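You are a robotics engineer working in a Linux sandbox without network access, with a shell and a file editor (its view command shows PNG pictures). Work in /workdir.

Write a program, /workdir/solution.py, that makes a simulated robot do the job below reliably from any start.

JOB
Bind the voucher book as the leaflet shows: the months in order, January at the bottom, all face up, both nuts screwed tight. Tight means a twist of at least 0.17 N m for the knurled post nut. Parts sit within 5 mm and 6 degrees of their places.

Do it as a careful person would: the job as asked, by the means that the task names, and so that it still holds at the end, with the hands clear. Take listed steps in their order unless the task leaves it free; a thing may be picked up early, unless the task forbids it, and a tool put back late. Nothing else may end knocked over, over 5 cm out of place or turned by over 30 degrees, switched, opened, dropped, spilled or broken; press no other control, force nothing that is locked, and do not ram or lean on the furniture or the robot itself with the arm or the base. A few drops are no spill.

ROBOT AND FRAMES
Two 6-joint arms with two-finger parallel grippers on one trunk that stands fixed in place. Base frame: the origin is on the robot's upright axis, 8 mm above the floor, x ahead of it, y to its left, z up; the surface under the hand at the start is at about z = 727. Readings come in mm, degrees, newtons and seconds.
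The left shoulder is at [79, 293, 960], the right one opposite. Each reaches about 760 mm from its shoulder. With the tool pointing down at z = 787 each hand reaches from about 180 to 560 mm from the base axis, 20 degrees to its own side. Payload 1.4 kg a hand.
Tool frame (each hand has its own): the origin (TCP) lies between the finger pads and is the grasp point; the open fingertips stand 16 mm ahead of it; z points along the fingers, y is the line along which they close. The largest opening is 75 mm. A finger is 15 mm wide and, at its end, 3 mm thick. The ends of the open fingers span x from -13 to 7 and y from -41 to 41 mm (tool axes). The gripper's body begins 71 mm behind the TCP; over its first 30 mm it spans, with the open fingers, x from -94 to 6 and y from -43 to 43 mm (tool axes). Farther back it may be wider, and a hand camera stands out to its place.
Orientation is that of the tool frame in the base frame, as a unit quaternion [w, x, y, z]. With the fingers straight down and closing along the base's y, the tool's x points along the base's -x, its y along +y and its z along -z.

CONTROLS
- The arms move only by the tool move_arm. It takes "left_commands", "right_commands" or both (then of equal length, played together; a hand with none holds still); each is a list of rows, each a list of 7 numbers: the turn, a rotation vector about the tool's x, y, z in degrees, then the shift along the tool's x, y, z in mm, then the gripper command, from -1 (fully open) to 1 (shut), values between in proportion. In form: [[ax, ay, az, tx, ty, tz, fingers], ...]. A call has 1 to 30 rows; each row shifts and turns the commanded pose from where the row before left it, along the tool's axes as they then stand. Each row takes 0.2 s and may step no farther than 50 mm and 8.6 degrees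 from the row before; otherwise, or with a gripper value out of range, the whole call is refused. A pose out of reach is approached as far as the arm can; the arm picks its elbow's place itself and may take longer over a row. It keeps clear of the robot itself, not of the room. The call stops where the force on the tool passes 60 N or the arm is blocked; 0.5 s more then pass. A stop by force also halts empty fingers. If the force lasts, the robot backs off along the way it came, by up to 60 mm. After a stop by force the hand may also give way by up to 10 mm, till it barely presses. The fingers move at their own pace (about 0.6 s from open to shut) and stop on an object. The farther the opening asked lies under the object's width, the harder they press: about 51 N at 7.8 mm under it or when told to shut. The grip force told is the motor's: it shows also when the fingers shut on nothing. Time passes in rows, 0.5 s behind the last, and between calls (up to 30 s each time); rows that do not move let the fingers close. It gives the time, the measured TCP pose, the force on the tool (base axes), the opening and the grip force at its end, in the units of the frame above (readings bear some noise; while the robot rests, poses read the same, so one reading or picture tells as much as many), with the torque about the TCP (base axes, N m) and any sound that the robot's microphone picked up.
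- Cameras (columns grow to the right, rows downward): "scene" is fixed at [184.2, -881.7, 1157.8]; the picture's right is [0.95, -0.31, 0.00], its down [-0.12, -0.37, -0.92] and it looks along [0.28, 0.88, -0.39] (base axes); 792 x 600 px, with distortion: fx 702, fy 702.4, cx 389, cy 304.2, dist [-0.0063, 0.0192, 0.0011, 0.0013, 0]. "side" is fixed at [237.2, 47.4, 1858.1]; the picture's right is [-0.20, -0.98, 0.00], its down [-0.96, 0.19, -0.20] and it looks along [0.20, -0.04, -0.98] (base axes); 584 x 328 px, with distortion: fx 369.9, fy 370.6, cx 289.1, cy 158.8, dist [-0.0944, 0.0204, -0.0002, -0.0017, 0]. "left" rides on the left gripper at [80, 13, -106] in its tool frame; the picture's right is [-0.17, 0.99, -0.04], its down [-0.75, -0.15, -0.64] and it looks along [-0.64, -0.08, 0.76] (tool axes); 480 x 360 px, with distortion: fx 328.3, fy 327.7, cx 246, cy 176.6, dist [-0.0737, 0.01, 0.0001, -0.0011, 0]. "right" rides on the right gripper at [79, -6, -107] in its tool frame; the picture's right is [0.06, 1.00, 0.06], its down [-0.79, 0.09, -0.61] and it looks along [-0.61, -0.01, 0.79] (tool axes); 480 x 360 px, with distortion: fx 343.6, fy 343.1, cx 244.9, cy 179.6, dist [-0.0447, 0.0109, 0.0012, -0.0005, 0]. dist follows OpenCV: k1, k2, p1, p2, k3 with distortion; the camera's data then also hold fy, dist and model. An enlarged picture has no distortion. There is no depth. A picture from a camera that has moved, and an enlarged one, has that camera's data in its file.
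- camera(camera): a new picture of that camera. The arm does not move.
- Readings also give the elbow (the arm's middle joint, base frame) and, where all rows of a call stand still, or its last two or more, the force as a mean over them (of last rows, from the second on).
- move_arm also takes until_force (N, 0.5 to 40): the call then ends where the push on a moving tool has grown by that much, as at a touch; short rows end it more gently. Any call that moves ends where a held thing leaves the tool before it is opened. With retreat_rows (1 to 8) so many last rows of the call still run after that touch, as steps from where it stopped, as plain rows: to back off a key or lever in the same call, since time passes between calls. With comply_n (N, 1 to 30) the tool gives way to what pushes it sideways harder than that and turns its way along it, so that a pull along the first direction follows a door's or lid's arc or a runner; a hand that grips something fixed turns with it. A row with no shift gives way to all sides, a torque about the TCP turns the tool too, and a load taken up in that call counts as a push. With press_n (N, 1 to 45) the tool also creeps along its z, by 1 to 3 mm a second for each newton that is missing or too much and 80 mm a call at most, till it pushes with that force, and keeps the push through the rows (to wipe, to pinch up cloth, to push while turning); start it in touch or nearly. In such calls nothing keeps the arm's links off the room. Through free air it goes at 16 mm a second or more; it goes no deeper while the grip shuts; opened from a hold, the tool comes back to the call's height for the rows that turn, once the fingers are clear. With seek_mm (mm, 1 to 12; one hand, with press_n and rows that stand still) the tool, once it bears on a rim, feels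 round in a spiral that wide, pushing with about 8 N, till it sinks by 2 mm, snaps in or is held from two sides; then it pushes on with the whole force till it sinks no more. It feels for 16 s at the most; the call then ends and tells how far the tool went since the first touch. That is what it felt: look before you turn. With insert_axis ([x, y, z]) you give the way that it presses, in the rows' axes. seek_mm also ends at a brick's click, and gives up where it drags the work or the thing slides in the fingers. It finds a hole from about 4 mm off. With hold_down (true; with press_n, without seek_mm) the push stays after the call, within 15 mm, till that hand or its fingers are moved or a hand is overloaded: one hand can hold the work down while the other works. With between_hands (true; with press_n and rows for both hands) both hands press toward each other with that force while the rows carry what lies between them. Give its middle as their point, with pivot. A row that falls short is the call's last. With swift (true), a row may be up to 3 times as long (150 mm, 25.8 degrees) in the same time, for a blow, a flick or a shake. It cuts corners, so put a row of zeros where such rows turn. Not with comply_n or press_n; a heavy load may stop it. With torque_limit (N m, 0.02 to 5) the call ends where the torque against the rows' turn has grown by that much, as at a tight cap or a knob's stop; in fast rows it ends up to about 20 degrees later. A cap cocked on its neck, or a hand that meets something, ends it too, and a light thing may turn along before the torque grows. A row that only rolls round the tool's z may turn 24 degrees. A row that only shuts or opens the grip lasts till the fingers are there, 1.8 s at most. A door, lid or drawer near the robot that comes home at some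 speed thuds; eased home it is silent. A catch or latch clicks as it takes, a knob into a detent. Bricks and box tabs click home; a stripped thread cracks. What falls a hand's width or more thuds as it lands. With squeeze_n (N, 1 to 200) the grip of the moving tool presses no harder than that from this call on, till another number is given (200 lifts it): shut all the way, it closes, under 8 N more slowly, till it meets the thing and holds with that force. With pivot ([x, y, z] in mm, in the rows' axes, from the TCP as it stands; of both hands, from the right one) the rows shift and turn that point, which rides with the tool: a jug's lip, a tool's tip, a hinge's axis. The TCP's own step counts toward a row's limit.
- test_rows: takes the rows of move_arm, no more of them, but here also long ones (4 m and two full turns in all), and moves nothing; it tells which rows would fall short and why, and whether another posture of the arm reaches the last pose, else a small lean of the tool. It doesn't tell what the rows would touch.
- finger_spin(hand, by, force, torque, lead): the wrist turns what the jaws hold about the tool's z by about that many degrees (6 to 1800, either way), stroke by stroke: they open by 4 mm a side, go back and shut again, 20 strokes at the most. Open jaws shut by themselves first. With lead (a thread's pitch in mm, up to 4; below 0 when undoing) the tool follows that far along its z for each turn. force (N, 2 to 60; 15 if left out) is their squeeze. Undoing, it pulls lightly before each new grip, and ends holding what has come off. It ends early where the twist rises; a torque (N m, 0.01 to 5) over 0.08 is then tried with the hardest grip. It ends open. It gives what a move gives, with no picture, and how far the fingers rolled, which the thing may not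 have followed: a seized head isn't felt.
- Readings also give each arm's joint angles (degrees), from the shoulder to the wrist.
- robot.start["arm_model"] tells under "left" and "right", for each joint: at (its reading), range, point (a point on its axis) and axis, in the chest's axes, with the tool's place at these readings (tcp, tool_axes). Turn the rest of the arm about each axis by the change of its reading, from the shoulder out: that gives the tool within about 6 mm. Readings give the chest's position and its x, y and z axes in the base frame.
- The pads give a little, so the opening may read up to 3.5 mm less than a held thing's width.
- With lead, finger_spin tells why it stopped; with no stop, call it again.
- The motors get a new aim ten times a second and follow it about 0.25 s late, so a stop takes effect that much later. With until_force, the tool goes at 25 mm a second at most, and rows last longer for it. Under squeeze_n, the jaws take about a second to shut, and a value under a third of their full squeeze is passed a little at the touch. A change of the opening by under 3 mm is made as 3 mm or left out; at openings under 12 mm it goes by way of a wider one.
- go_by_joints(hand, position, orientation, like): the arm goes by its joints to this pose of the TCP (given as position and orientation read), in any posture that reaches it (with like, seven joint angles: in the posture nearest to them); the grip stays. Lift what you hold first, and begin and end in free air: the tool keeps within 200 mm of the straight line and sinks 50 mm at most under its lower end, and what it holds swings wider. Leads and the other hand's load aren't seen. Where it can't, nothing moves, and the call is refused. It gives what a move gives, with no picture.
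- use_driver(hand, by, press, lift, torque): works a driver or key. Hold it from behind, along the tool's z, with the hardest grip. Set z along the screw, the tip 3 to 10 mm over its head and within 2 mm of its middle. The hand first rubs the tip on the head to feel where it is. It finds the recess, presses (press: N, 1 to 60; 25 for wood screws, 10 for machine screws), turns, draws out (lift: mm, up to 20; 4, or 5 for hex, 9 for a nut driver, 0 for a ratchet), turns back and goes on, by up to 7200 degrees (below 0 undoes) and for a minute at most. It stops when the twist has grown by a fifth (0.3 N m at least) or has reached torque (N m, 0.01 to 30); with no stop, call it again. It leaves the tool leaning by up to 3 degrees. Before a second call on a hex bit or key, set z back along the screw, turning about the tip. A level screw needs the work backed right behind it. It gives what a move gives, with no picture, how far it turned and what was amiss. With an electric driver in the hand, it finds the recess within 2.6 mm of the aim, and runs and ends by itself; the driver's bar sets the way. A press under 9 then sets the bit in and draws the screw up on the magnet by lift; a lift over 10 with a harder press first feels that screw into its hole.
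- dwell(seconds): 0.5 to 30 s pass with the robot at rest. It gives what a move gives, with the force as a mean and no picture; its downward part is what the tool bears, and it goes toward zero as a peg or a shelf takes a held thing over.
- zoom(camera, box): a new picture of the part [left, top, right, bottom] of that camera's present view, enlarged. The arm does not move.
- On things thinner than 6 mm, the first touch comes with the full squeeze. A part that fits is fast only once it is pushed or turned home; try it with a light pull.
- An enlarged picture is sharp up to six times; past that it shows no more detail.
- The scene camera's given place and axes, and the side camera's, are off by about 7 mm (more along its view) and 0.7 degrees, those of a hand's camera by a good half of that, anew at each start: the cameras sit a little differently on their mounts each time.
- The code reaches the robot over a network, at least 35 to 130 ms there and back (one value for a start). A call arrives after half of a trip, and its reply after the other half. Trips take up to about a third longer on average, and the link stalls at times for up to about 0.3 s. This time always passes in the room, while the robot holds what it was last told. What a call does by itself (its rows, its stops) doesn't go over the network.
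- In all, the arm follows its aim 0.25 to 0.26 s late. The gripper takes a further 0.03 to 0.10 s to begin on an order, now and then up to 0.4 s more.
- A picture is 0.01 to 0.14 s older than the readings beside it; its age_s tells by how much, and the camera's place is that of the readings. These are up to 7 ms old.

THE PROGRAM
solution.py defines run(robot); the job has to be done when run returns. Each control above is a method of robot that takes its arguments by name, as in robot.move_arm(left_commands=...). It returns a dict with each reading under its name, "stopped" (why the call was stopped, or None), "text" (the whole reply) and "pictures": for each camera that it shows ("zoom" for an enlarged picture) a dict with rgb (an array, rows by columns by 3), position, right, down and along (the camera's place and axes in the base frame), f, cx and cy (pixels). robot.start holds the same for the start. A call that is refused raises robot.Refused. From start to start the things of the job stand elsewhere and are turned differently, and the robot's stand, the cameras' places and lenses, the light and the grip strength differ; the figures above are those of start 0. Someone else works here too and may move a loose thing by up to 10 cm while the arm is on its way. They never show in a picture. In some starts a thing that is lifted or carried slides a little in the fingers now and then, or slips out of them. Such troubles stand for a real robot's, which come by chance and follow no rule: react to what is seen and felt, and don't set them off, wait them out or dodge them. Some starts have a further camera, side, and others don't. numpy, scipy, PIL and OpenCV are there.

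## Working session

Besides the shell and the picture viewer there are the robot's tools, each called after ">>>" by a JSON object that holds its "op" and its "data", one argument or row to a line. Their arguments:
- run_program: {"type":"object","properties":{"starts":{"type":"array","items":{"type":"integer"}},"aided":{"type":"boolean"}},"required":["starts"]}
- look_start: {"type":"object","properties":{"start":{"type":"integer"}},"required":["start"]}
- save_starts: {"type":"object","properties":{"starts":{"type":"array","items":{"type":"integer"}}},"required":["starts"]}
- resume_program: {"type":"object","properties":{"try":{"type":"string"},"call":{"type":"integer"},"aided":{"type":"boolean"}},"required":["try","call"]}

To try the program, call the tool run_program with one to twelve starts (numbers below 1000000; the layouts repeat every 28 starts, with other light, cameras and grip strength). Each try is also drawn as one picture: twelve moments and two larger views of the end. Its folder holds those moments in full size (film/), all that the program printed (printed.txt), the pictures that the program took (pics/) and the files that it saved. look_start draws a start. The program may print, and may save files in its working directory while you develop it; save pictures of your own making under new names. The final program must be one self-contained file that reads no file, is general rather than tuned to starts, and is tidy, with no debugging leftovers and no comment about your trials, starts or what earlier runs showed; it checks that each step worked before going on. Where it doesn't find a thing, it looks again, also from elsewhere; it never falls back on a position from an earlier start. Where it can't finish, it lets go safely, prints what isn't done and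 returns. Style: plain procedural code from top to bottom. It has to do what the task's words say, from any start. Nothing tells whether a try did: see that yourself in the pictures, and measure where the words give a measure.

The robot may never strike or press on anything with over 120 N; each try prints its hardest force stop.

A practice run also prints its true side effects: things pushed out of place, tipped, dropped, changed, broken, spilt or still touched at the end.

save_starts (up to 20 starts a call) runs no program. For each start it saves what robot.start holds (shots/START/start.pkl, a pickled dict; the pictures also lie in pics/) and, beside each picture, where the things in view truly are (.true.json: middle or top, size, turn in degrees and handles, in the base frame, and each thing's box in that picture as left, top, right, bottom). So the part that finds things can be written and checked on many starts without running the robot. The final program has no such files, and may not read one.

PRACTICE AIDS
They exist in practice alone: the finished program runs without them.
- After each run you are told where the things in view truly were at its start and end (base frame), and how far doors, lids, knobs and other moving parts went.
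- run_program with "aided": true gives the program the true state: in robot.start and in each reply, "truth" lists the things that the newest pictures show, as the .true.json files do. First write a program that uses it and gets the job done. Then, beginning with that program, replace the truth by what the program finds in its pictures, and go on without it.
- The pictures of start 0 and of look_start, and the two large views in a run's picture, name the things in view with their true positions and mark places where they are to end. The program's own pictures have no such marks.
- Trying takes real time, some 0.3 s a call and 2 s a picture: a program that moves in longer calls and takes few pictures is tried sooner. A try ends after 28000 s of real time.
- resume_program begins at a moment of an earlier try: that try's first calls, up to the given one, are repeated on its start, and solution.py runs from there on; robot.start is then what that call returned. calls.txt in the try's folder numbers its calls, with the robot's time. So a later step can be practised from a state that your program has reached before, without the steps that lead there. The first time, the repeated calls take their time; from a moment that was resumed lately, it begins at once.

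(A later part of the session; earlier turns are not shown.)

```bash
cd /workdir; ./S
```

```text
CK 262 April 286
SEEN April 0.66 [20.08 4.56 -0.49 2.4 -7.6 106.32]
SEEN April 0.77 [-27.74 1.48 -0.3 -2.01 0.14 -6.67]
HEIGHTS [76.36 67.94]
 #269 t=482.7 move_arm l n=16 {'until_force': 15} p=[324.6, 204.8, 862.5] F=[2.3, -0.8, 4.6] M=[0.0, -0.07, -0.04] gap=0.0 grip=39.1 stopped in row 10 (left hand): the fo
CK 270 April 297
SEEN April 0.72 [15.96 0.01 -0.02 -7.61 -8.49 62.81]
SEEN April 0.81 [6.22 -1.24 0.25 0.71 -0.49 -1.93]
HEIGHTS [76.95 70.28]
 #277 t=498.6 move_arm l n=16 {'until_force': 15} p=[324.8, 203.7, 862.2] F=[-0.2, 0.3, 3.3] M=[0.02, -0.05, -0.01] gap=0.0 grip=38.4 stopped in row 10 (left hand): the f
CK 278 April 310
SEEN April 0.72 [-14.61 1.45 -0.02 -6.48 18.29 69.15]
SEEN April 0.84 [13.37 -0.8 -0.05 0.86 -0.39 -3.97]
HEIGHTS [76.61 69.04]
 #285 t=514.2 move_arm l n=16 {'until_force': 15} p=[324.8, 203.7, 861.4] F=[1.1, -1.1, 3.7] M=[0.02, -0.06, -0.02] gap=0.0 grip=34.3 stopped in row 10 (left hand): the f
CK 286 April 322
SEEN April 0.67 [6.73 -1.55 0.93 -4.61 15.88 73.81]
SEEN April 0.78 [-7.37 1.62 -1.01 -2.09 -2.93 -10.97]
HEIGHTS [73.23 65.54]
 #293 t=529.5 move_arm l n=16 {'until_force': 15} p=[325.1, 203.7, 857.9] F=[0.4, 0.2, 3.7] M=[0.0, -0.06, 0.0] gap=0.0 grip=31.9 stopped in row 10 (left hand): the force
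CK 294 April 333
SEEN April 0.7 [6.45 0.15 0.29 -3.16 14.67 72.12]
SEEN April 0.77 [-11.69 0.33 -0.36 -2.82 -1.69 -9.92]
HEIGHTS [71.61 63.27]
 #301 t=545.5 move_arm l n=16 {'until_force': 15} p=[325.1, 203.7, 856.0] F=[0.2, 0.0, 2.6] M=[0.06, -0.01, 0.01] gap=0.0 grip=31.7 stopped in row 11 (left hand): the for
CK 302 April 345
SEEN April 0.7 [-8.31 0.55 0.26 -6.96 8.16 63.33]
SEEN April 0.77 [5.98 -1.12 -0.21 1.17 0.06 -4.41]
HEIGHTS [67.54 60.01]
 #309 t=562.1 move_arm l n=16 {'until_force': 15} p=[326.5, 201.9, 852.8] F=[-0.5, 1.3, 3.5] M=[0.01, -0.02, -0.03] gap=0.0 grip=34.0 stopped in row 12 (left hand): the f
CK 310 April 357
SEEN April 0.72 [-6.05 0.55 0.14 -9.78 6.01 65.86]
SEEN April 0.78 [8.6 -0.52 -0.01 4.27 -0.25 -11.76]
HEIGHTS [63.57 56.01]
 #317 t=578.1 move_arm l n=16 {'until_force': 15} p=[323.8, 200.2, 848.2] F=[0.1, -0.4, 3.7] M=[0.04, -0.11, -0.01] gap=0.0 grip=38.6 stopped in row 13 (left hand): the f
CK 318 April 369
SEEN April 0.71 [-6.37 1.62 -0.24 -4.86 7.41 56.26]
SEEN April 0.64 [-1.29 -6.44 0.34 0.32 0.77 -2.15]
HEIGHTS [57.22 56.36]
CK 326 April 381
SEEN April 0.92 [0.06 -0.65 0.4 -1.32 1.33 -0.48]
HEIGHTS [-0.51 -0.47]
CK 328 May 384
SEEN May 0.99 [0.59 -0.41 -0.21 -1. 1.65 -1.32]
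STEP May push right
CK 338 May 401
SEEN May 0.99 [0.51 0.12 19.25 -4.12 9.58 -0.57]
STEP May push right
CK 346 May 413
SEEN May 0.99 [-0.16 -0.14 14.76 -2.65 2.02 -0.92]
STEP May push right
CK 354 May 423
SEEN May 0.99 [0.15 -0.1 2.64 1.35 2.29 -0.18]
STEP May carry right
GRIP May right 55.9 5.6 [0.72 0.68 -1.13] 0.42
CK 366 May 449
SEEN May 0.98 [0.17 0.22 -0.18 1.15 -1.45 2.62]
STEP May bind left
GRIP May left 55.9 5.5 [0.78 1.02 0.07] 0.42
 #379 t=715.0 move_arm l n=30 p=[328.2, -93.9, 946.6] F=[-0.5, 1.0, -0.6] M=[-0.03, 0.0, 0.01] gap=50.8 grip=0.1 stopped in row 9 (left hand): the held thing left the too
MISHAP stopped in row 9 (left hand): the held thing left the tool; the commanded pose is now the measured one
CK 382 May 471
SEEN May 0.97 [0.17 0.24 0.45 5.82 -31.74 2.61]
STEP May bind left
GRIP May left 55.9 4.3 [-0.11 0.44 0.48] 0.42
MISHAP May slipped
CK 394 May 481
SEEN May 0.99 [0.22 0.2 0.05 -2.81 -0.24 4.08]
STEP May bind left
GRIP May left 56.2 5.3 [0.66 1.14 -1.05] 0.42
HELD 0.97 [-0.13 0.61 0.21 1.02 0.05 -0.22]
HELD 0.98 [-0.19 0.18 0.09 0.07 0.02 -0.01]
TIPS [-1.28 0.96 0.32 0.48] [0.67 0.76] 80.0
OVER [0.42 0.33 3.38 0.52 0.3 3.38]
HELD 0.98 [0.27 0.14 -0.02 0. 0.03 -0.06]
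DOWN [1.29 0.08 -4.63 1.33 0.06 -4.78]
HELD 0.81 [-0.49 -0.31 -0.11 -0.15 0.09 0.01]
DEEP [1.05 0.13 -14.24 0.74 0.22 -13.62]
SEEN May 0.91 [-0.01 0.07 -0.01 -0.57 0.09 -0.63]
HEIGHTS [-0.64 -0.73]
CK 421 June 536
SEEN June 1.0 [-0.75 -0.38 -0.04 2.11 -1.66 1.03]
STEP June bind left
GRIP June left 55.9 5.1 [-0.29 -0.1 -0.1 ] 0.42
HELD 0.97 [-0.6 -0.06 0.34 -0.04 0.08 -0.01]
HELD 0.96 [-0.18 0.02 -0. -0.01 0.02 -0.01]
TIPS [0.32 0. 0.32 0.16] [0.69 0.79] 79.8
OVER [-0.47 -0.24 3.47 -0.41 -0.25 3.51]
HELD 0.98 [0.13 0.8 0.02 0.11 0.03 0.22]
DOWN [0.27 -0.55 -4.67 0.18 -0.52 -5.59]
HELD 0.8 [0.32 -0.17 -0.11 -0.09 -0.01 0.03]
DEEP [0.11 -0.29 -14.32 -0.37 -0.16 -14.29]
SEEN June 0.9 [-0.01 0.03 -0.18 0.61 -0.36 -0.45]
HEIGHTS [-0.47 -0.51]
CK 448 end 579
```

```bash
cd /workdir && wc -l src/*.py && cat src/a_head.py src/b_motion.py src/c_vision.py
```

```text
  184 src/a_head.py
   85 src/b_motion.py
  274 src/c_vision.py
  137 src/d_survey.py
   95 src/e_parts.py
   98 src/f_room.py
  245 src/g_plan.py
  114 src/h_look.py
  234 src/i_act.py
  115 src/ii_nuts.py
  105 src/j_run.py
 1686 total
"""Binds the voucher book: twelve bundles in month order, cover, clamp bar, two nuts.

Units are mm and degrees; poses are 4 x 4 matrices. A part's frame lies in the middle
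of its top face, with x along it (toward the tab) and y toward its holes. A "read" pose
of a tool is what the motors tell, a "true" pose is corrected by the calibration.
"""
import functools
import itertools
import math

import cv2
import numpy as np
from scipy.optimize import least_squares, linear_sum_assignment
from scipy.spatial.transform import Rotation

HANDS = ("left", "right")
SIDE = {"left": 1, "right": -1}
BINDER = "left"
MONTHS = ("January", "February", "March", "April", "May", "June", "July", "August",
          "September", "October", "November", "December")
NUTS = ("first nut", "second nut")
LAYERS = MONTHS + ("cover", "bar")
ORDER = LAYERS + NUTS
UP = np.array([0.0, 0.0, 1.0])
HALF_TURN = np.diag([-1.0, -1.0, 1.0, 1.0])

# The parts at their nominal size; the common scale is measured.
SIZE = {"bundle": (125, 56, 8), "cover": (132, 58, 4), "bar": (116, 16, 8),
        "back": (155, 72, 7), "nut": (25, 25, 14), "rack": (92, 115, 12)}
HOLES = {"bundle": [(-40, 18), (40, 18)], "cover": [(-40, 18), (40, 18)],
         "bar": [(-40, 0), (40, 0)], "back": [], "nut": [(0, 0)], "rack": []}
BORE = 3.8
RAIL_WIDTH = 10
POSTS = np.array([[-40.0, 18.0, 115.5], [40.0, 18.0, 115.5]])
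QUARTER_HUES = (222, 140, 52, 342)

# The arm.
UPPER_ARM, FOREARM, WRIST_LINK = 264.0, 252.2, 74.0
WRIST = np.array([-44.0, 0.0, -166.3])
USUAL_GIVE = np.array([0, 0.04, 0.02, 0.45, 1.1, 0])
FULL_OPENING = 75.0
LIFT = 32.0
MOST_SURVEYS = 3
LEAD, STROKE, TWIST = 1.0, 180, 0.45
SQUEEZE = {"bundle": 5, "cover": 12, "bar": 30, "nut": 15, "back": 200}
BITE = {"bundle": 2.5, "cover": 4.5, "bar": 9, "nut": 9, "back": 9}
DIG = {"bundle": 3.5, "cover": 3.5, "bar": 2, "nut": 0, "back": 0}


# ---------------------------------------------------------------- geometry

def frame(rotation=None, position=(0, 0, 0)):
    pose = np.eye(4)
    if rotation is not None:
        pose[:3, :3] = rotation
    pose[:3, 3] = position
    return pose


def rot(x=0.0, y=0.0, z=0.0):
    return cv2.Rodrigues(np.radians([float(x), float(y), float(z)]))[0]


def rotvec(pose):
    return np.degrees(cv2.Rodrigues(pose[:3, :3])[0].ravel())


def inv(pose):
    return frame(pose[:3, :3].T, -pose[:3, :3].T @ pose[:3, 3])


def difference(pose, other):
    """The turn and the shift that lead from pose to other, in the axes of pose."""
    step = inv(pose) @ other
    return np.r_[rotvec(step), step[:3, 3]]


def apply(pose, points):
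    return np.asarray(points, float) @ pose[:3, :3].T + pose[:3, 3]


def shifted(pose, step):
    return frame(pose[:3, :3], pose[:3, 3] + step)


def norm(vectors):
    return np.linalg.norm(vectors, axis=-1)


def bearing(vector):
    return math.degrees(math.atan2(vector[1], vector[0]))


def wrap(angle):
    return (angle + 180) % 360 - 180


def tilt(pose):
    return math.degrees(math.acos(min(1.0, pose[2, 2])))


def levelled(pose, z):
    return frame(rot(z=bearing(pose[:3, 0])), (pose[0, 3], pose[1, 3], z))


def resting(w, kind):
    """The height of the top face of a part that lies on the table."""
    return w["table"] + SIZE[kind][2] * w["scale"]


def corners(kind, scale):
    length, width, _ = SIZE[kind]
    return np.array([[1, 1, 0], [1, -1, 0], [-1, -1, 0], [-1, 1, 0]]) * [length, width, 0] * scale / 2


# ---------------------------------------------------------------- kinematics

def hinge(axis, angle, position=(0, 0, 0)):
    c, s = math.cos(math.radians(angle)), math.sin(math.radians(angle))
    x, y, z = position
    if axis == "z":
        return np.array([[c, -s, 0, x], [s, c, 0, y], [0, 0, 1, z], [0, 0, 0, 1]])
    return np.array([[c, 0, s, x], [0, 1, 0, y], [-s, 0, c, z], [0, 0, 0, 1]])


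def links(arm, q):
    """The frames of the six links and of the tool at the joint angles q."""
    steps = (hinge("z", q[0], arm["base"]), hinge("y", -q[1], (20, 0, 0)),
             hinge("y", q[2], (UPPER_ARM, 0, 0)), hinge("y", q[3], (FOREARM, 0, 0)),
             hinge("z", q[4], (WRIST_LINK, 0, 0)), hinge("y", 90) @ hinge("z", q[5]),
             hinge("z", 0, -WRIST))
    return list(itertools.accumulate(steps, np.matmul))


def joints(arm, pose):
    """The joint angles of a read pose, and the mm by which the arm could still stretch."""
    x, y, z = pose[:3, :3] @ WRIST + pose[:3, 3] - arm["base"]
    azimuth = math.atan2(y, x)
    local = hinge("z", -math.degrees(azimuth)) @ pose
    sideways = math.asin(max(-1.0, min(1.0, local[1, 2])))
    dip = math.atan2(-local[2, 2], local[0, 2])
    out, up = math.hypot(x, y) - 20 - WRIST_LINK * math.cos(dip), z + WRIST_LINK * math.sin(dip)
    span = math.hypot(out, up)
    cosine = (span ** 2 - UPPER_ARM ** 2 - FOREARM ** 2) / (2 * UPPER_ARM * FOREARM)
    bend = math.acos(max(-1.0, min(1.0, cosine)))
    rise = math.atan2(up, out) + math.atan2(FOREARM * math.sin(bend), UPPER_ARM + FOREARM * math.cos(bend))
    across = (-math.sin(dip), 0, -math.cos(dip))
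    roll = math.atan2(-local[:3, 1] @ across, local[:3, 0] @ across)
    return np.degrees([azimuth, rise, bend, dip + rise - bend, sideways, roll]), UPPER_ARM + FOREARM - span


def joint_errors(arm, q):
    """Offsets of the joints plus their give under the weight of the arm."""
    chain = links(arm, q)
    loads = [14.4 * apply(chain[1], (132, 0, 0)), 9.6 * apply(chain[2], (125, 0, 25)),
             4.6 * apply(chain[3], (55, 0, 50)), 3.9 * chain[4][:3, 3], 6.9 * apply(chain[6], (-38, 0, -90))]
    torque = np.zeros(6)
    for j, axis, weight in ((1, -chain[1][:3, 1], 39.4), (2, chain[2][:3, 1], 25.0),
                            (3, chain[3][:3, 1], 15.4), (4, chain[4][:3, 2], 10.8)):
        moment = (sum(loads[j - 1:]) - weight * chain[j][:3, 3]) / 1000
        torque[j] = axis[1] * moment[0] - axis[0] * moment[1]
    return arm["offset"] + arm["give"] * torque


def to_true(arm, read):
    q = joints(arm, read)[0]
    return links(arm, q + joint_errors(arm, q))[6] @ inv(links(arm, q)[6]) @ read @ arm["flange"]


def to_read(arm, true):
    goal = joints(arm, true @ inv(arm["flange"]))[0]
    q = goal - joint_errors(arm, goal)
    return links(arm, goal - joint_errors(arm, q))[6]


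def slack(arm, true):
    """How far (mm or degrees) a true pose lies inside the reach and the joints' ranges."""
    q, stretch = joints(arm, true @ inv(arm["flange"]))
    if stretch <= 0:
        return stretch - 2
    q = q - arm["usual_error"]
    return min(stretch - 2, q[2] - 9, 140 - q[2], 100 - q[3], 86 - abs(q[4]), 116.5 - abs(q[5]), q[1] + 25)


# ---------------------------------------------------------------- moving

def read_pose(reply, hand):
    s, x, y, z = reply[hand + "_orientation"]
    return frame(Rotation.from_quat([x, y, z, s]).as_matrix(), reply[hand + "_position"])


def here(w, hand):
    return to_true(w[hand], read_pose(w["reply"], hand))


def aimed(w, hand):
    return to_true(w[hand], w[hand]["aim"])


def opening(w, hand):
    return w["reply"][hand + "_opening"]


def tool_pose(position, heading, pitch=0.0, lean=0.0):
    """Fingers down, tool x toward heading; pitch tips the fingers toward tool x, lean sideways."""
    return frame(rot(z=heading) @ rot(x=180 + lean) @ rot(y=pitch), position)


def line(start, end, step=40.0, angle=7.0):
    turn, shift = rotvec(inv(start) @ end), end[:3, 3] - start[:3, 3]
    count = max(1, math.ceil(norm(shift) / step), math.ceil(norm(turn) / angle))
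    return [frame(start[:3, :3] @ rot(*turn * k / count), start[:3, 3] + shift * k / count)
            for k in range(1, count + 1)]


def swing(arm, start, end, step=35.0):
    """True poses from start to end with all joints turning evenly."""
    first, last = (joints(arm, pose @ inv(arm["flange"]))[0] for pose in (start, end))
    count = len(line(start, end, step))
    while True:
        poses = [links(arm, first + (last - first) * k / count)[6] @ arm["flange"] for k in range(count + 1)]
        if all(len(line(a, b, step)) == 1 for a, b in zip(poses, poses[1:])):
            return poses[1:]
        count += 1 + count // 6


def follow(w, hand, poses, gap=None, **options):
    """Leads the tool through true poses, with the fingers told to stand gap mm apart.

    Tells whether it ended at a force or torque that was asked for; any other stop raises.
    """
    arm = w[hand]
    if gap is not None:
        arm["gap"] = gap
    aims, start = [arm["aim"]], aimed(w, hand)
    for pose in poses:
        aim = arm["aim"] if np.array_equal(pose, start) else to_read(arm, pose)
        aims += line(aims[-1], aim, 48, 25 if options.get("swift") else 8.4)
    for first in range(0, len(aims) - 1, 30):
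        chunk = aims[first:first + 31]
        rows = [[*difference(a, b).round(6).tolist(), float(1 - 2 * arm["gap"] / FULL_OPENING)] for a, b in zip(chunk, chunk[1:])]
        w["reply"] = w["robot"].move_arm(**{hand + "_commands": rows}, **options)
        arm["aim"], stopped = chunk[-1], w["reply"]["stopped"]
        if stopped or "out of reach" in w["reply"]["text"]:
            arm["aim"] = read_pose(w["reply"], hand)
        if stopped and ("until_force" in options or "torque_limit" in options):
            return True
        if stopped:
            raise RuntimeError(stopped)
        if arm["load"] and not holds(w, hand, arm["load"]):
            raise RuntimeError(f"{arm['load']} slipped")
    return False


def fingers(w, hand, gap, **options):
    follow(w, hand, [aimed(w, hand)] * 3, gap, **options)


def straight(w, hand, goal, step=30.0, gap=None, **options):
    follow(w, hand, line(aimed(w, hand), goal, step), gap, **options)


def trim(w, hand, share=0.6):
    """Takes over a share of how far the free tool rests from its aim, so that the next move makes up for it."""
    arm = w[hand]
    off = share * difference(arm["aim"], read_pose(w["reply"], hand))
    arm["aim"] = arm["aim"] @ frame(rot(*off[:3]), off[3:])


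# ---------------------------------------------------------------- pictures

def given_camera(picture):
    axes = np.array([picture["right"], picture["down"], picture["along"]]).T
    return frame(Rotation.from_matrix(axes).as_matrix(), picture["position"])


def pixels(picture, points):
    """Projects points that are given in the camera's frame."""
    depth = np.maximum(points[..., 2], 1.0)
    x, y = points[..., 0] / depth, points[..., 1] / depth
    k1, k2, p1, p2, k3 = picture.get("dist", np.zeros(5))
    rr = np.minimum(x * x + y * y, 2.0)
    gain = 1 + rr * (k1 + rr * (k2 + rr * k3)) + np.clip(2 * (p1 * y + p2 * x), -0.1, 0.1)
    return np.stack([picture["f"] * (x * gain + p2 * rr) + picture["cx"],
                     picture.get("fy", picture["f"]) * (y * gain + p1 * rr) + picture["cy"]], -1)


def project(picture, points):
    return pixels(picture, apply(inv(picture["camera"]), points))


def sample(image, places):
    flat = np.clip(places, -9, 9999).astype(np.float32).reshape(len(places), -1, 2)
    values = cv2.remap(image, flat, None, cv2.INTER_LINEAR, borderMode=cv2.BORDER_REPLICATE)
    return values.reshape(places.shape[:-1] + image.shape[2:])


def free_view(picture, mount, gap):
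    """1 where a hand's picture isn't covered by its own gripper."""
    hidden = np.zeros(picture["rgb"].shape[:2], np.uint8)
    finger = np.array([(7, 0, 16), (7, 2, 16), (-5, 0, 16), (7, 0, -62), (7, 19, -48), (7, 20, -62),
                       (-60, 0, -36), (-94, 20, -45)])
    solids = [(finger + (0, gap / 2, 0)) * (1, side, 1) for side in (-1, 1)]
    solids.append(list(itertools.product((6, -94), (-60, 60), (-64, -85))))
    for solid in solids:
        hull = cv2.convexHull(pixels(picture, apply(inv(mount), solid)).round().astype(np.int32))
        cv2.fillConvexPoly(hidden, hull, 1)
    hidden = cv2.dilate(hidden, np.ones((2 * round(picture["f"] / 110) + 1,) * 2, np.uint8))
    hidden[:3] = hidden[-3:] = hidden[:, :3] = hidden[:, -3:] = 1
    return (1 - hidden).astype(np.float32)


def register(w, picture):
    """Gives a hand's picture its calibrated camera pose and its mask."""
    arm = w[picture["hand"]]
    picture["tool"] = to_true(arm, picture["read"])
    picture["camera"] = picture["tool"] @ arm["mount"]
    picture["free"] = free_view(picture, arm["mount"], picture["gap"])
    return picture


def snap(w, hand, box=None):
    if box is None:
        picture = dict(w["robot"].camera(camera=hand)["pictures"][hand])
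    else:
        picture = dict(w["robot"].zoom(camera=hand, box=[int(edge) for edge in box])["pictures"]["zoom"])
    picture.update(hand=hand, gap=opening(w, hand), read=given_camera(picture) @ inv(w[hand]["given_mount"]),
                   tone=np.log(picture["rgb"].astype(np.float32) + 40) * 1.15)
    return register(w, picture)


def nearest(pictures, pose, count=4):
    """The pictures that show the surroundings of a pose best."""
    ring = apply(pose, [(x, y, 0) for x in (-45, 0, 45) for y in (-20, 20)])

    def worth(picture):
        return sample(picture["free"], project(picture, ring)).mean() / norm(picture["camera"][:3, 3] - pose[:3, 3]) ** 2

    return sorted(pictures, key=worth)[-count:]


def colours(pictures, pose, points):
    """The mean colour at points of a part over the pictures that show them, else NaN."""
    total, count = 0.0, 0.0
    for picture in pictures:
        places = project(picture, apply(pose, points))
        weight = (sample(picture["free"], places) > 0.99)[:, None] / norm(picture["camera"][:3, 3] - pose[:3, 3]) ** 4
        total, count = total + weight * sample(picture["rgb"], places), count + weight
    return total / np.where(count > 0, count, np.nan)


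def patch(pictures, pose, scale, xs, ys):
    """The colours seen over a rectangle of a part's top face."""
    points = [(x, y, 0) for x in np.linspace(*xs, 12) for y in np.linspace(*ys, 5)]
    values = colours(pictures, pose, np.array(points) * scale)
    values = values[~np.isnan(values[:, 0])]
    return values if len(values) >= 20 else None


# ---------------------------------------------------------------- finding parts by their outlines

def outline(kind, step=3.0):
    """Points on the edges of a top face, their outward normals, and the edge (0 to 3) or ring they lie on."""
    a, b = SIZE[kind][0] / 2, SIZE[kind][1] / 2
    boxes, rings = [(0, a)], [(centre, BORE, -1) for centre in HOLES[kind]]
    if kind == "nut":
        boxes, rings = [], [((0, 0), 3.2, -1), ((0, 0), 11.8, 1)]
    if kind == "rack":
        boxes = [(side * (a - RAIL_WIDTH / 2), RAIL_WIDTH / 2) for side in (-1, 1)]
    rows = []
    for middle, a in boxes:
        for group, (nx, ny) in enumerate(((1, 0), (-1, 0), (0, 1), (0, -1))):
            half = (b if nx else a) - 2.5
            rows += [(middle + nx * a + ny * t, ny * b + nx * t, nx, ny, group)
                     for t in np.linspace(-half, half, int(2 * half / step) + 2)]
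    for group, ((x, y), radius, sense) in enumerate(rings, 4):
        for t in np.linspace(0, 2 * np.pi, max(16, int(9 * radius / step)), endpoint=False):
            c, s = math.cos(t), math.sin(t)
            rows.append((x + radius * c, y + radius * s, sense * c, sense * s, group))
    rows = np.array(rows)
    return np.pad(rows[:, :2], ((0, 0), (0, 1))), np.pad(rows[:, 2:4], ((0, 0), (0, 1))), rows[:, 4].astype(int)


def edge_map(pictures, grid):
    """Edge directions (as doubled angles) that the pictures show on a level grid."""
    total, count = np.zeros(grid.shape[:2] + (2,), np.float32), np.full(grid.shape[:2], 1e-6, np.float32)
    for picture in pictures:
        coarse = grid[::4, ::4]
        places = project(picture, coarse).astype(np.float32)
        near = ((200 / norm(coarse - picture["camera"][:3, 3])) ** 4).astype(np.float32)
        rows, columns = np.indices(grid.shape[:2], np.float32) / 4
        places, near = (cv2.remap(m, columns, rows, cv2.INTER_LINEAR) for m in (places, near))
        weight = cv2.erode(sample(picture["free"], places), np.ones((5, 5))) * near
        if not weight.any():
            continue
        top = cv2.GaussianBlur(sample(picture["tone"], places), (0, 0), 0.8)
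        gx, gy = cv2.Sobel(top, -1, 1, 0, scale=1 / 8), cv2.Sobel(top, -1, 0, 1, scale=1 / 8)
        xx, yy, xy = (cv2.transform(m, np.ones((1, 3))) for m in (gx * gx, gy * gy, gx * gy))
        total += np.stack([xx - yy, 2 * xy], -1) * (weight / (xx + yy + 0.035 ** 2))[..., None]
        count += weight
    return cv2.GaussianBlur(total / count[..., None], (0, 0), 0.8)


def level_grid(centre, nx, ny, cell):
    xs, ys = (np.arange(-n, n + 1) * cell for n in (nx, ny))
    return np.stack(np.broadcast_arrays(xs[None, :], ys[:, None], 0.0), -1) + centre


def match(edges, points, normals, weights, half):
    """How well edge points, given in cells and at most half from their middle, match at each place of an edge map."""
    at = (points + half).round().astype(int)
    u, v, _ = normals.T
    template = np.zeros((2 * half + 1, 2 * half + 1, 2), np.float32)
    np.add.at(template, (at[:, 1], at[:, 0]), np.stack([u * u - v * v, 2 * u * v], -1) * weights[:, None])
    return cv2.matchTemplate(edges, template, cv2.TM_CCORR) / np.float32(weights.sum())


def find_tip(picture, guess, scale):
    """The middle of a post's flat tip within 8 mm of the guess and at its height, and the score of the match."""
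    eye, cell, half = picture["camera"][:3, 3], 0.16, 90
    away = bearing(guess - eye)
    rows = [(angle, 1.9, 0) for angle in range(0, 360, 10)] + [(angle, 2.9, 2) for angle in range(-90, 91, 6)]
    rows += [(angle, 2.85, depth) for angle in (-90, 90) for depth in range(3, 26)]
    normals = np.array([rot(z=away + angle)[:, 0] for angle, _, _ in rows])
    points = guess + scale * np.array([radius * n - depth * UP for n, (_, radius, depth) in zip(normals, rows)])
    points = eye + (points - eye) * ((guess[2] - eye[2]) / (points[:, 2:] - eye[2]))
    grid = level_grid(guess, half + 50, half + 50, cell)
    scores = match(edge_map([picture], grid), np.clip((points - guess) / cell, -half, half), normals,
                   np.ones(len(rows)), half)
    i, j = np.unravel_index(scores.argmax(), scores.shape)
    return grid[i + half, j + half], float(scores[i, j])


def search(pictures, kind, scale, centre, reach, yaws=None, most=3):
    """Level poses round centre at which the outline matches best, as (score, pose)."""
    cell = 1.0 if kind == "nut" else 2.0
    if yaws is None:
        yaws = [0] if kind == "nut" else range(-180, 0, 3)
    half = int(math.hypot(*SIZE[kind][:2]) * scale / 2 / cell) + 2
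    nx, ny = half + (np.broadcast_to(reach, 2) / cell).astype(int)
    grid = level_grid(centre, 2 * nx, 2 * ny, cell / 2)
    edges = np.ascontiguousarray(edge_map(pictures, grid)[::2, ::2])
    points, normals, groups = outline(kind, cell / 2)
    weights = 1 / np.sqrt(np.bincount(groups)[groups])
    best = np.full((2 * (ny - half) + 1, 2 * (nx - half) + 1), -1, np.float32)
    best_yaw = np.zeros_like(best)
    for yaw in yaws:
        score = match(edges, points @ rot(z=yaw).T * scale / cell, normals @ rot(z=yaw).T, weights, half)
        best_yaw[score > best] = yaw
        best = np.maximum(best, score)
    found = []
    while len(found) < most and best.max() > 0.2:
        i, j = np.unravel_index(best.argmax(), best.shape)
        found.append((float(best[i, j]), frame(rot(z=best_yaw[i, j]), grid[2 * (i + half), 2 * (j + half)])))
        cv2.circle(best, (int(j), int(i)), int(max(SIZE[kind][1] * 0.7, 12) / cell), 0, -1)
    return found


def edge_offsets(picture, pose, kind, scale, span):
    """For each outline point: pixels to the nearest edge, their change with the pose, and weights."""
    points, normals, groups = outline(kind)
    points = points * scale
    view = inv(picture["camera"]) @ pose
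    at = pixels(picture, apply(view, points))
    seen = sample(picture["free"], at) > 0.99
    if seen.sum() < 8:
        return None

    def moved(step):
        return pixels(picture, apply(view, points + step)) - at

    along = moved(0.1 * np.cross(UP, normals))
    along /= norm(along)[:, None] + 1e-9
    across = np.stack([along[:, 1], -along[:, 0]], -1)
    per_mm = picture["f"] / max(view[2, 3], 30)
    width = 0.6 * span * max(per_mm, 1)
    steps = np.linspace(-2.5, 2.5, 41) * max(width, 1.2)
    taps = np.where(groups < 4, 1, 0.3)[:, None, None] * np.linspace(-per_mm, per_mm, 5)[:, None] * along[:, None]
    places = (at[:, None] + steps[:, None] * across[:, None])[:, :, None] + taps[:, None]
    profile = cv2.GaussianBlur(sample(picture["tone"], places).mean(2), (21, 1), 0.6 / (steps[1] - steps[0]))
    slope = norm(np.gradient(profile, steps, axis=1))
    inner = slope[:, 1:-1]
    peaks = (inner >= slope[:, :-2]) & (inner > slope[:, 2:])
    k = (peaks * inner / (inner + 0.15) * np.exp(-0.5 * (steps[1:-1] / (1.5 * width)) ** 2)).argmax(1)
    before, peak, after = (slope[np.arange(len(k)), k + n] for n in range(3))
    offset = steps[k + 1] + (steps[1] - steps[0]) * np.clip((after - before) / (4 * peak - 2 * before - 2 * after + 1e-9), -1, 1)
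    # A side face that is too narrow to resolve draws the edge toward its middle.
    wall = (moved(-UP * SIZE[kind][2] * scale) * across).sum(1) * (((inv(view)[:3, 3] - points) * normals).sum(1) > 0)
    narrow = np.abs(wall) < 2.5
    strength = seen * peaks[np.arange(len(k)), k] * peak ** 2 / (peak ** 2 + 0.03 ** 2)
    motions = [np.radians(np.cross(axis, points)) for axis in np.eye(3)] + list(np.eye(3))
    change = np.stack([(moved(0.01 * motion) * across).sum(1) * 100 for motion in motions], 1)
    return {"offset": offset - 0.4 * wall * narrow, "change": change, "strength": strength, "seen": seen,
            "weight": strength / np.where(narrow, 1 + wall ** 2, 1.5), "group": groups,
            "width": np.full(len(k), width), "near": np.full(len(k), max(0.8, 0.5 * per_mm))}


def fit(pictures, kind, scale, start, tip=1.0, rise=2.0):
    """Moves a pose onto the edges in the pictures; tip and rise say how far it may tilt and leave its height."""
    turns = {"nut": (0.05, 0.05, 0.05), "bar": (0.2, tip, 20)}.get(kind, (tip, tip, 20))
    pose, hold = start, 1 / np.array([*turns, 30, 30, rise], float) ** 2
    loose = 1.0 if len(pictures) == 1 else 1.8
    for span in (4, 3, 2, 1.5 * loose, loose, loose):
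        views = [view for view in (edge_offsets(p, pose, kind, scale, span) for p in pictures) if view]
        if not views:
            return {"pose": start, "score": 0.0, "seen": 0.0, "groups": np.zeros(6)}
        e = {key: np.concatenate([view[key] for view in views]) for key in views[0]}
        back = difference(pose, start)
        step = np.zeros(6)
        for _ in range(4):
            weight = e["weight"] / (1 + ((e["offset"] - e["change"] @ step) / (0.7 * e["width"])) ** 2) ** 2
            firmness = e["change"].T @ (e["change"] * weight[:, None])
            step = np.linalg.solve(firmness + np.diag(hold), e["change"].T @ (weight * e["offset"]) + hold * back)
        pose = pose @ frame(rot(*step[:3]), step[3:])
    good = e["strength"] * (np.abs(e["offset"] - e["change"] @ step) < loose * e["near"])
    return {"pose": pose, "firmness": firmness, "score": good.sum() / e["seen"].sum(),
            "seen": np.any([view["seen"] for view in views], 0).mean(),
            "groups": np.bincount(e["group"], good, 6) / np.maximum(np.bincount(e["group"], e["seen"], 6), 1)}


def print_contrast(pictures, pose, scale):
    """How much darker the month's name is than the blank band between the holes."""
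    name, blank = patch(pictures, pose, scale, (-54, -28), (-6, 8)), patch(pictures, pose, scale, (-32, 20), (14, 24))
    return 0.0 if name is None or blank is None else 1 - name.mean() / (blank.mean() + 1)


def month_costs(pictures, pose, scale):
    """How badly a bundle matches each month: the colour tells the quarter, the tab's place the month in it."""
    face = patch(pictures, pose, scale, (36, 58), (-6, 11))
    tabs = [patch(pictures, pose, scale, (65.5, 71), (y - 4, y + 4)) for y in (-18, 0, 18)]
    if face is None or any(tab is None for tab in tabs):
        return np.full(12, 3.0)
    face, tabs = np.log(np.median(face, 0) + 10), np.log(np.array([np.median(tab, 0) for tab in tabs]) + 10)
    to_chroma = np.array([[1, -0.5, -0.5], [0, 0.866, -0.866]])
    costs = []
    for hue, place in itertools.product(QUARTER_HUES, range(3)):
        bare = np.delete(tabs, place, 0)
        tab, unlike = to_chroma @ (tabs[place] - bare.mean(0)), norm(to_chroma @ (bare[0] - bare[1]))
        off_hue = abs(wrap(bearing(to_chroma @ (tabs[place] + face)) - hue))
        costs.append(off_hue / 40 + min(2.0, (unlike + 0.05) / (norm(tab) + 0.01)))
    return np.array(costs)
```

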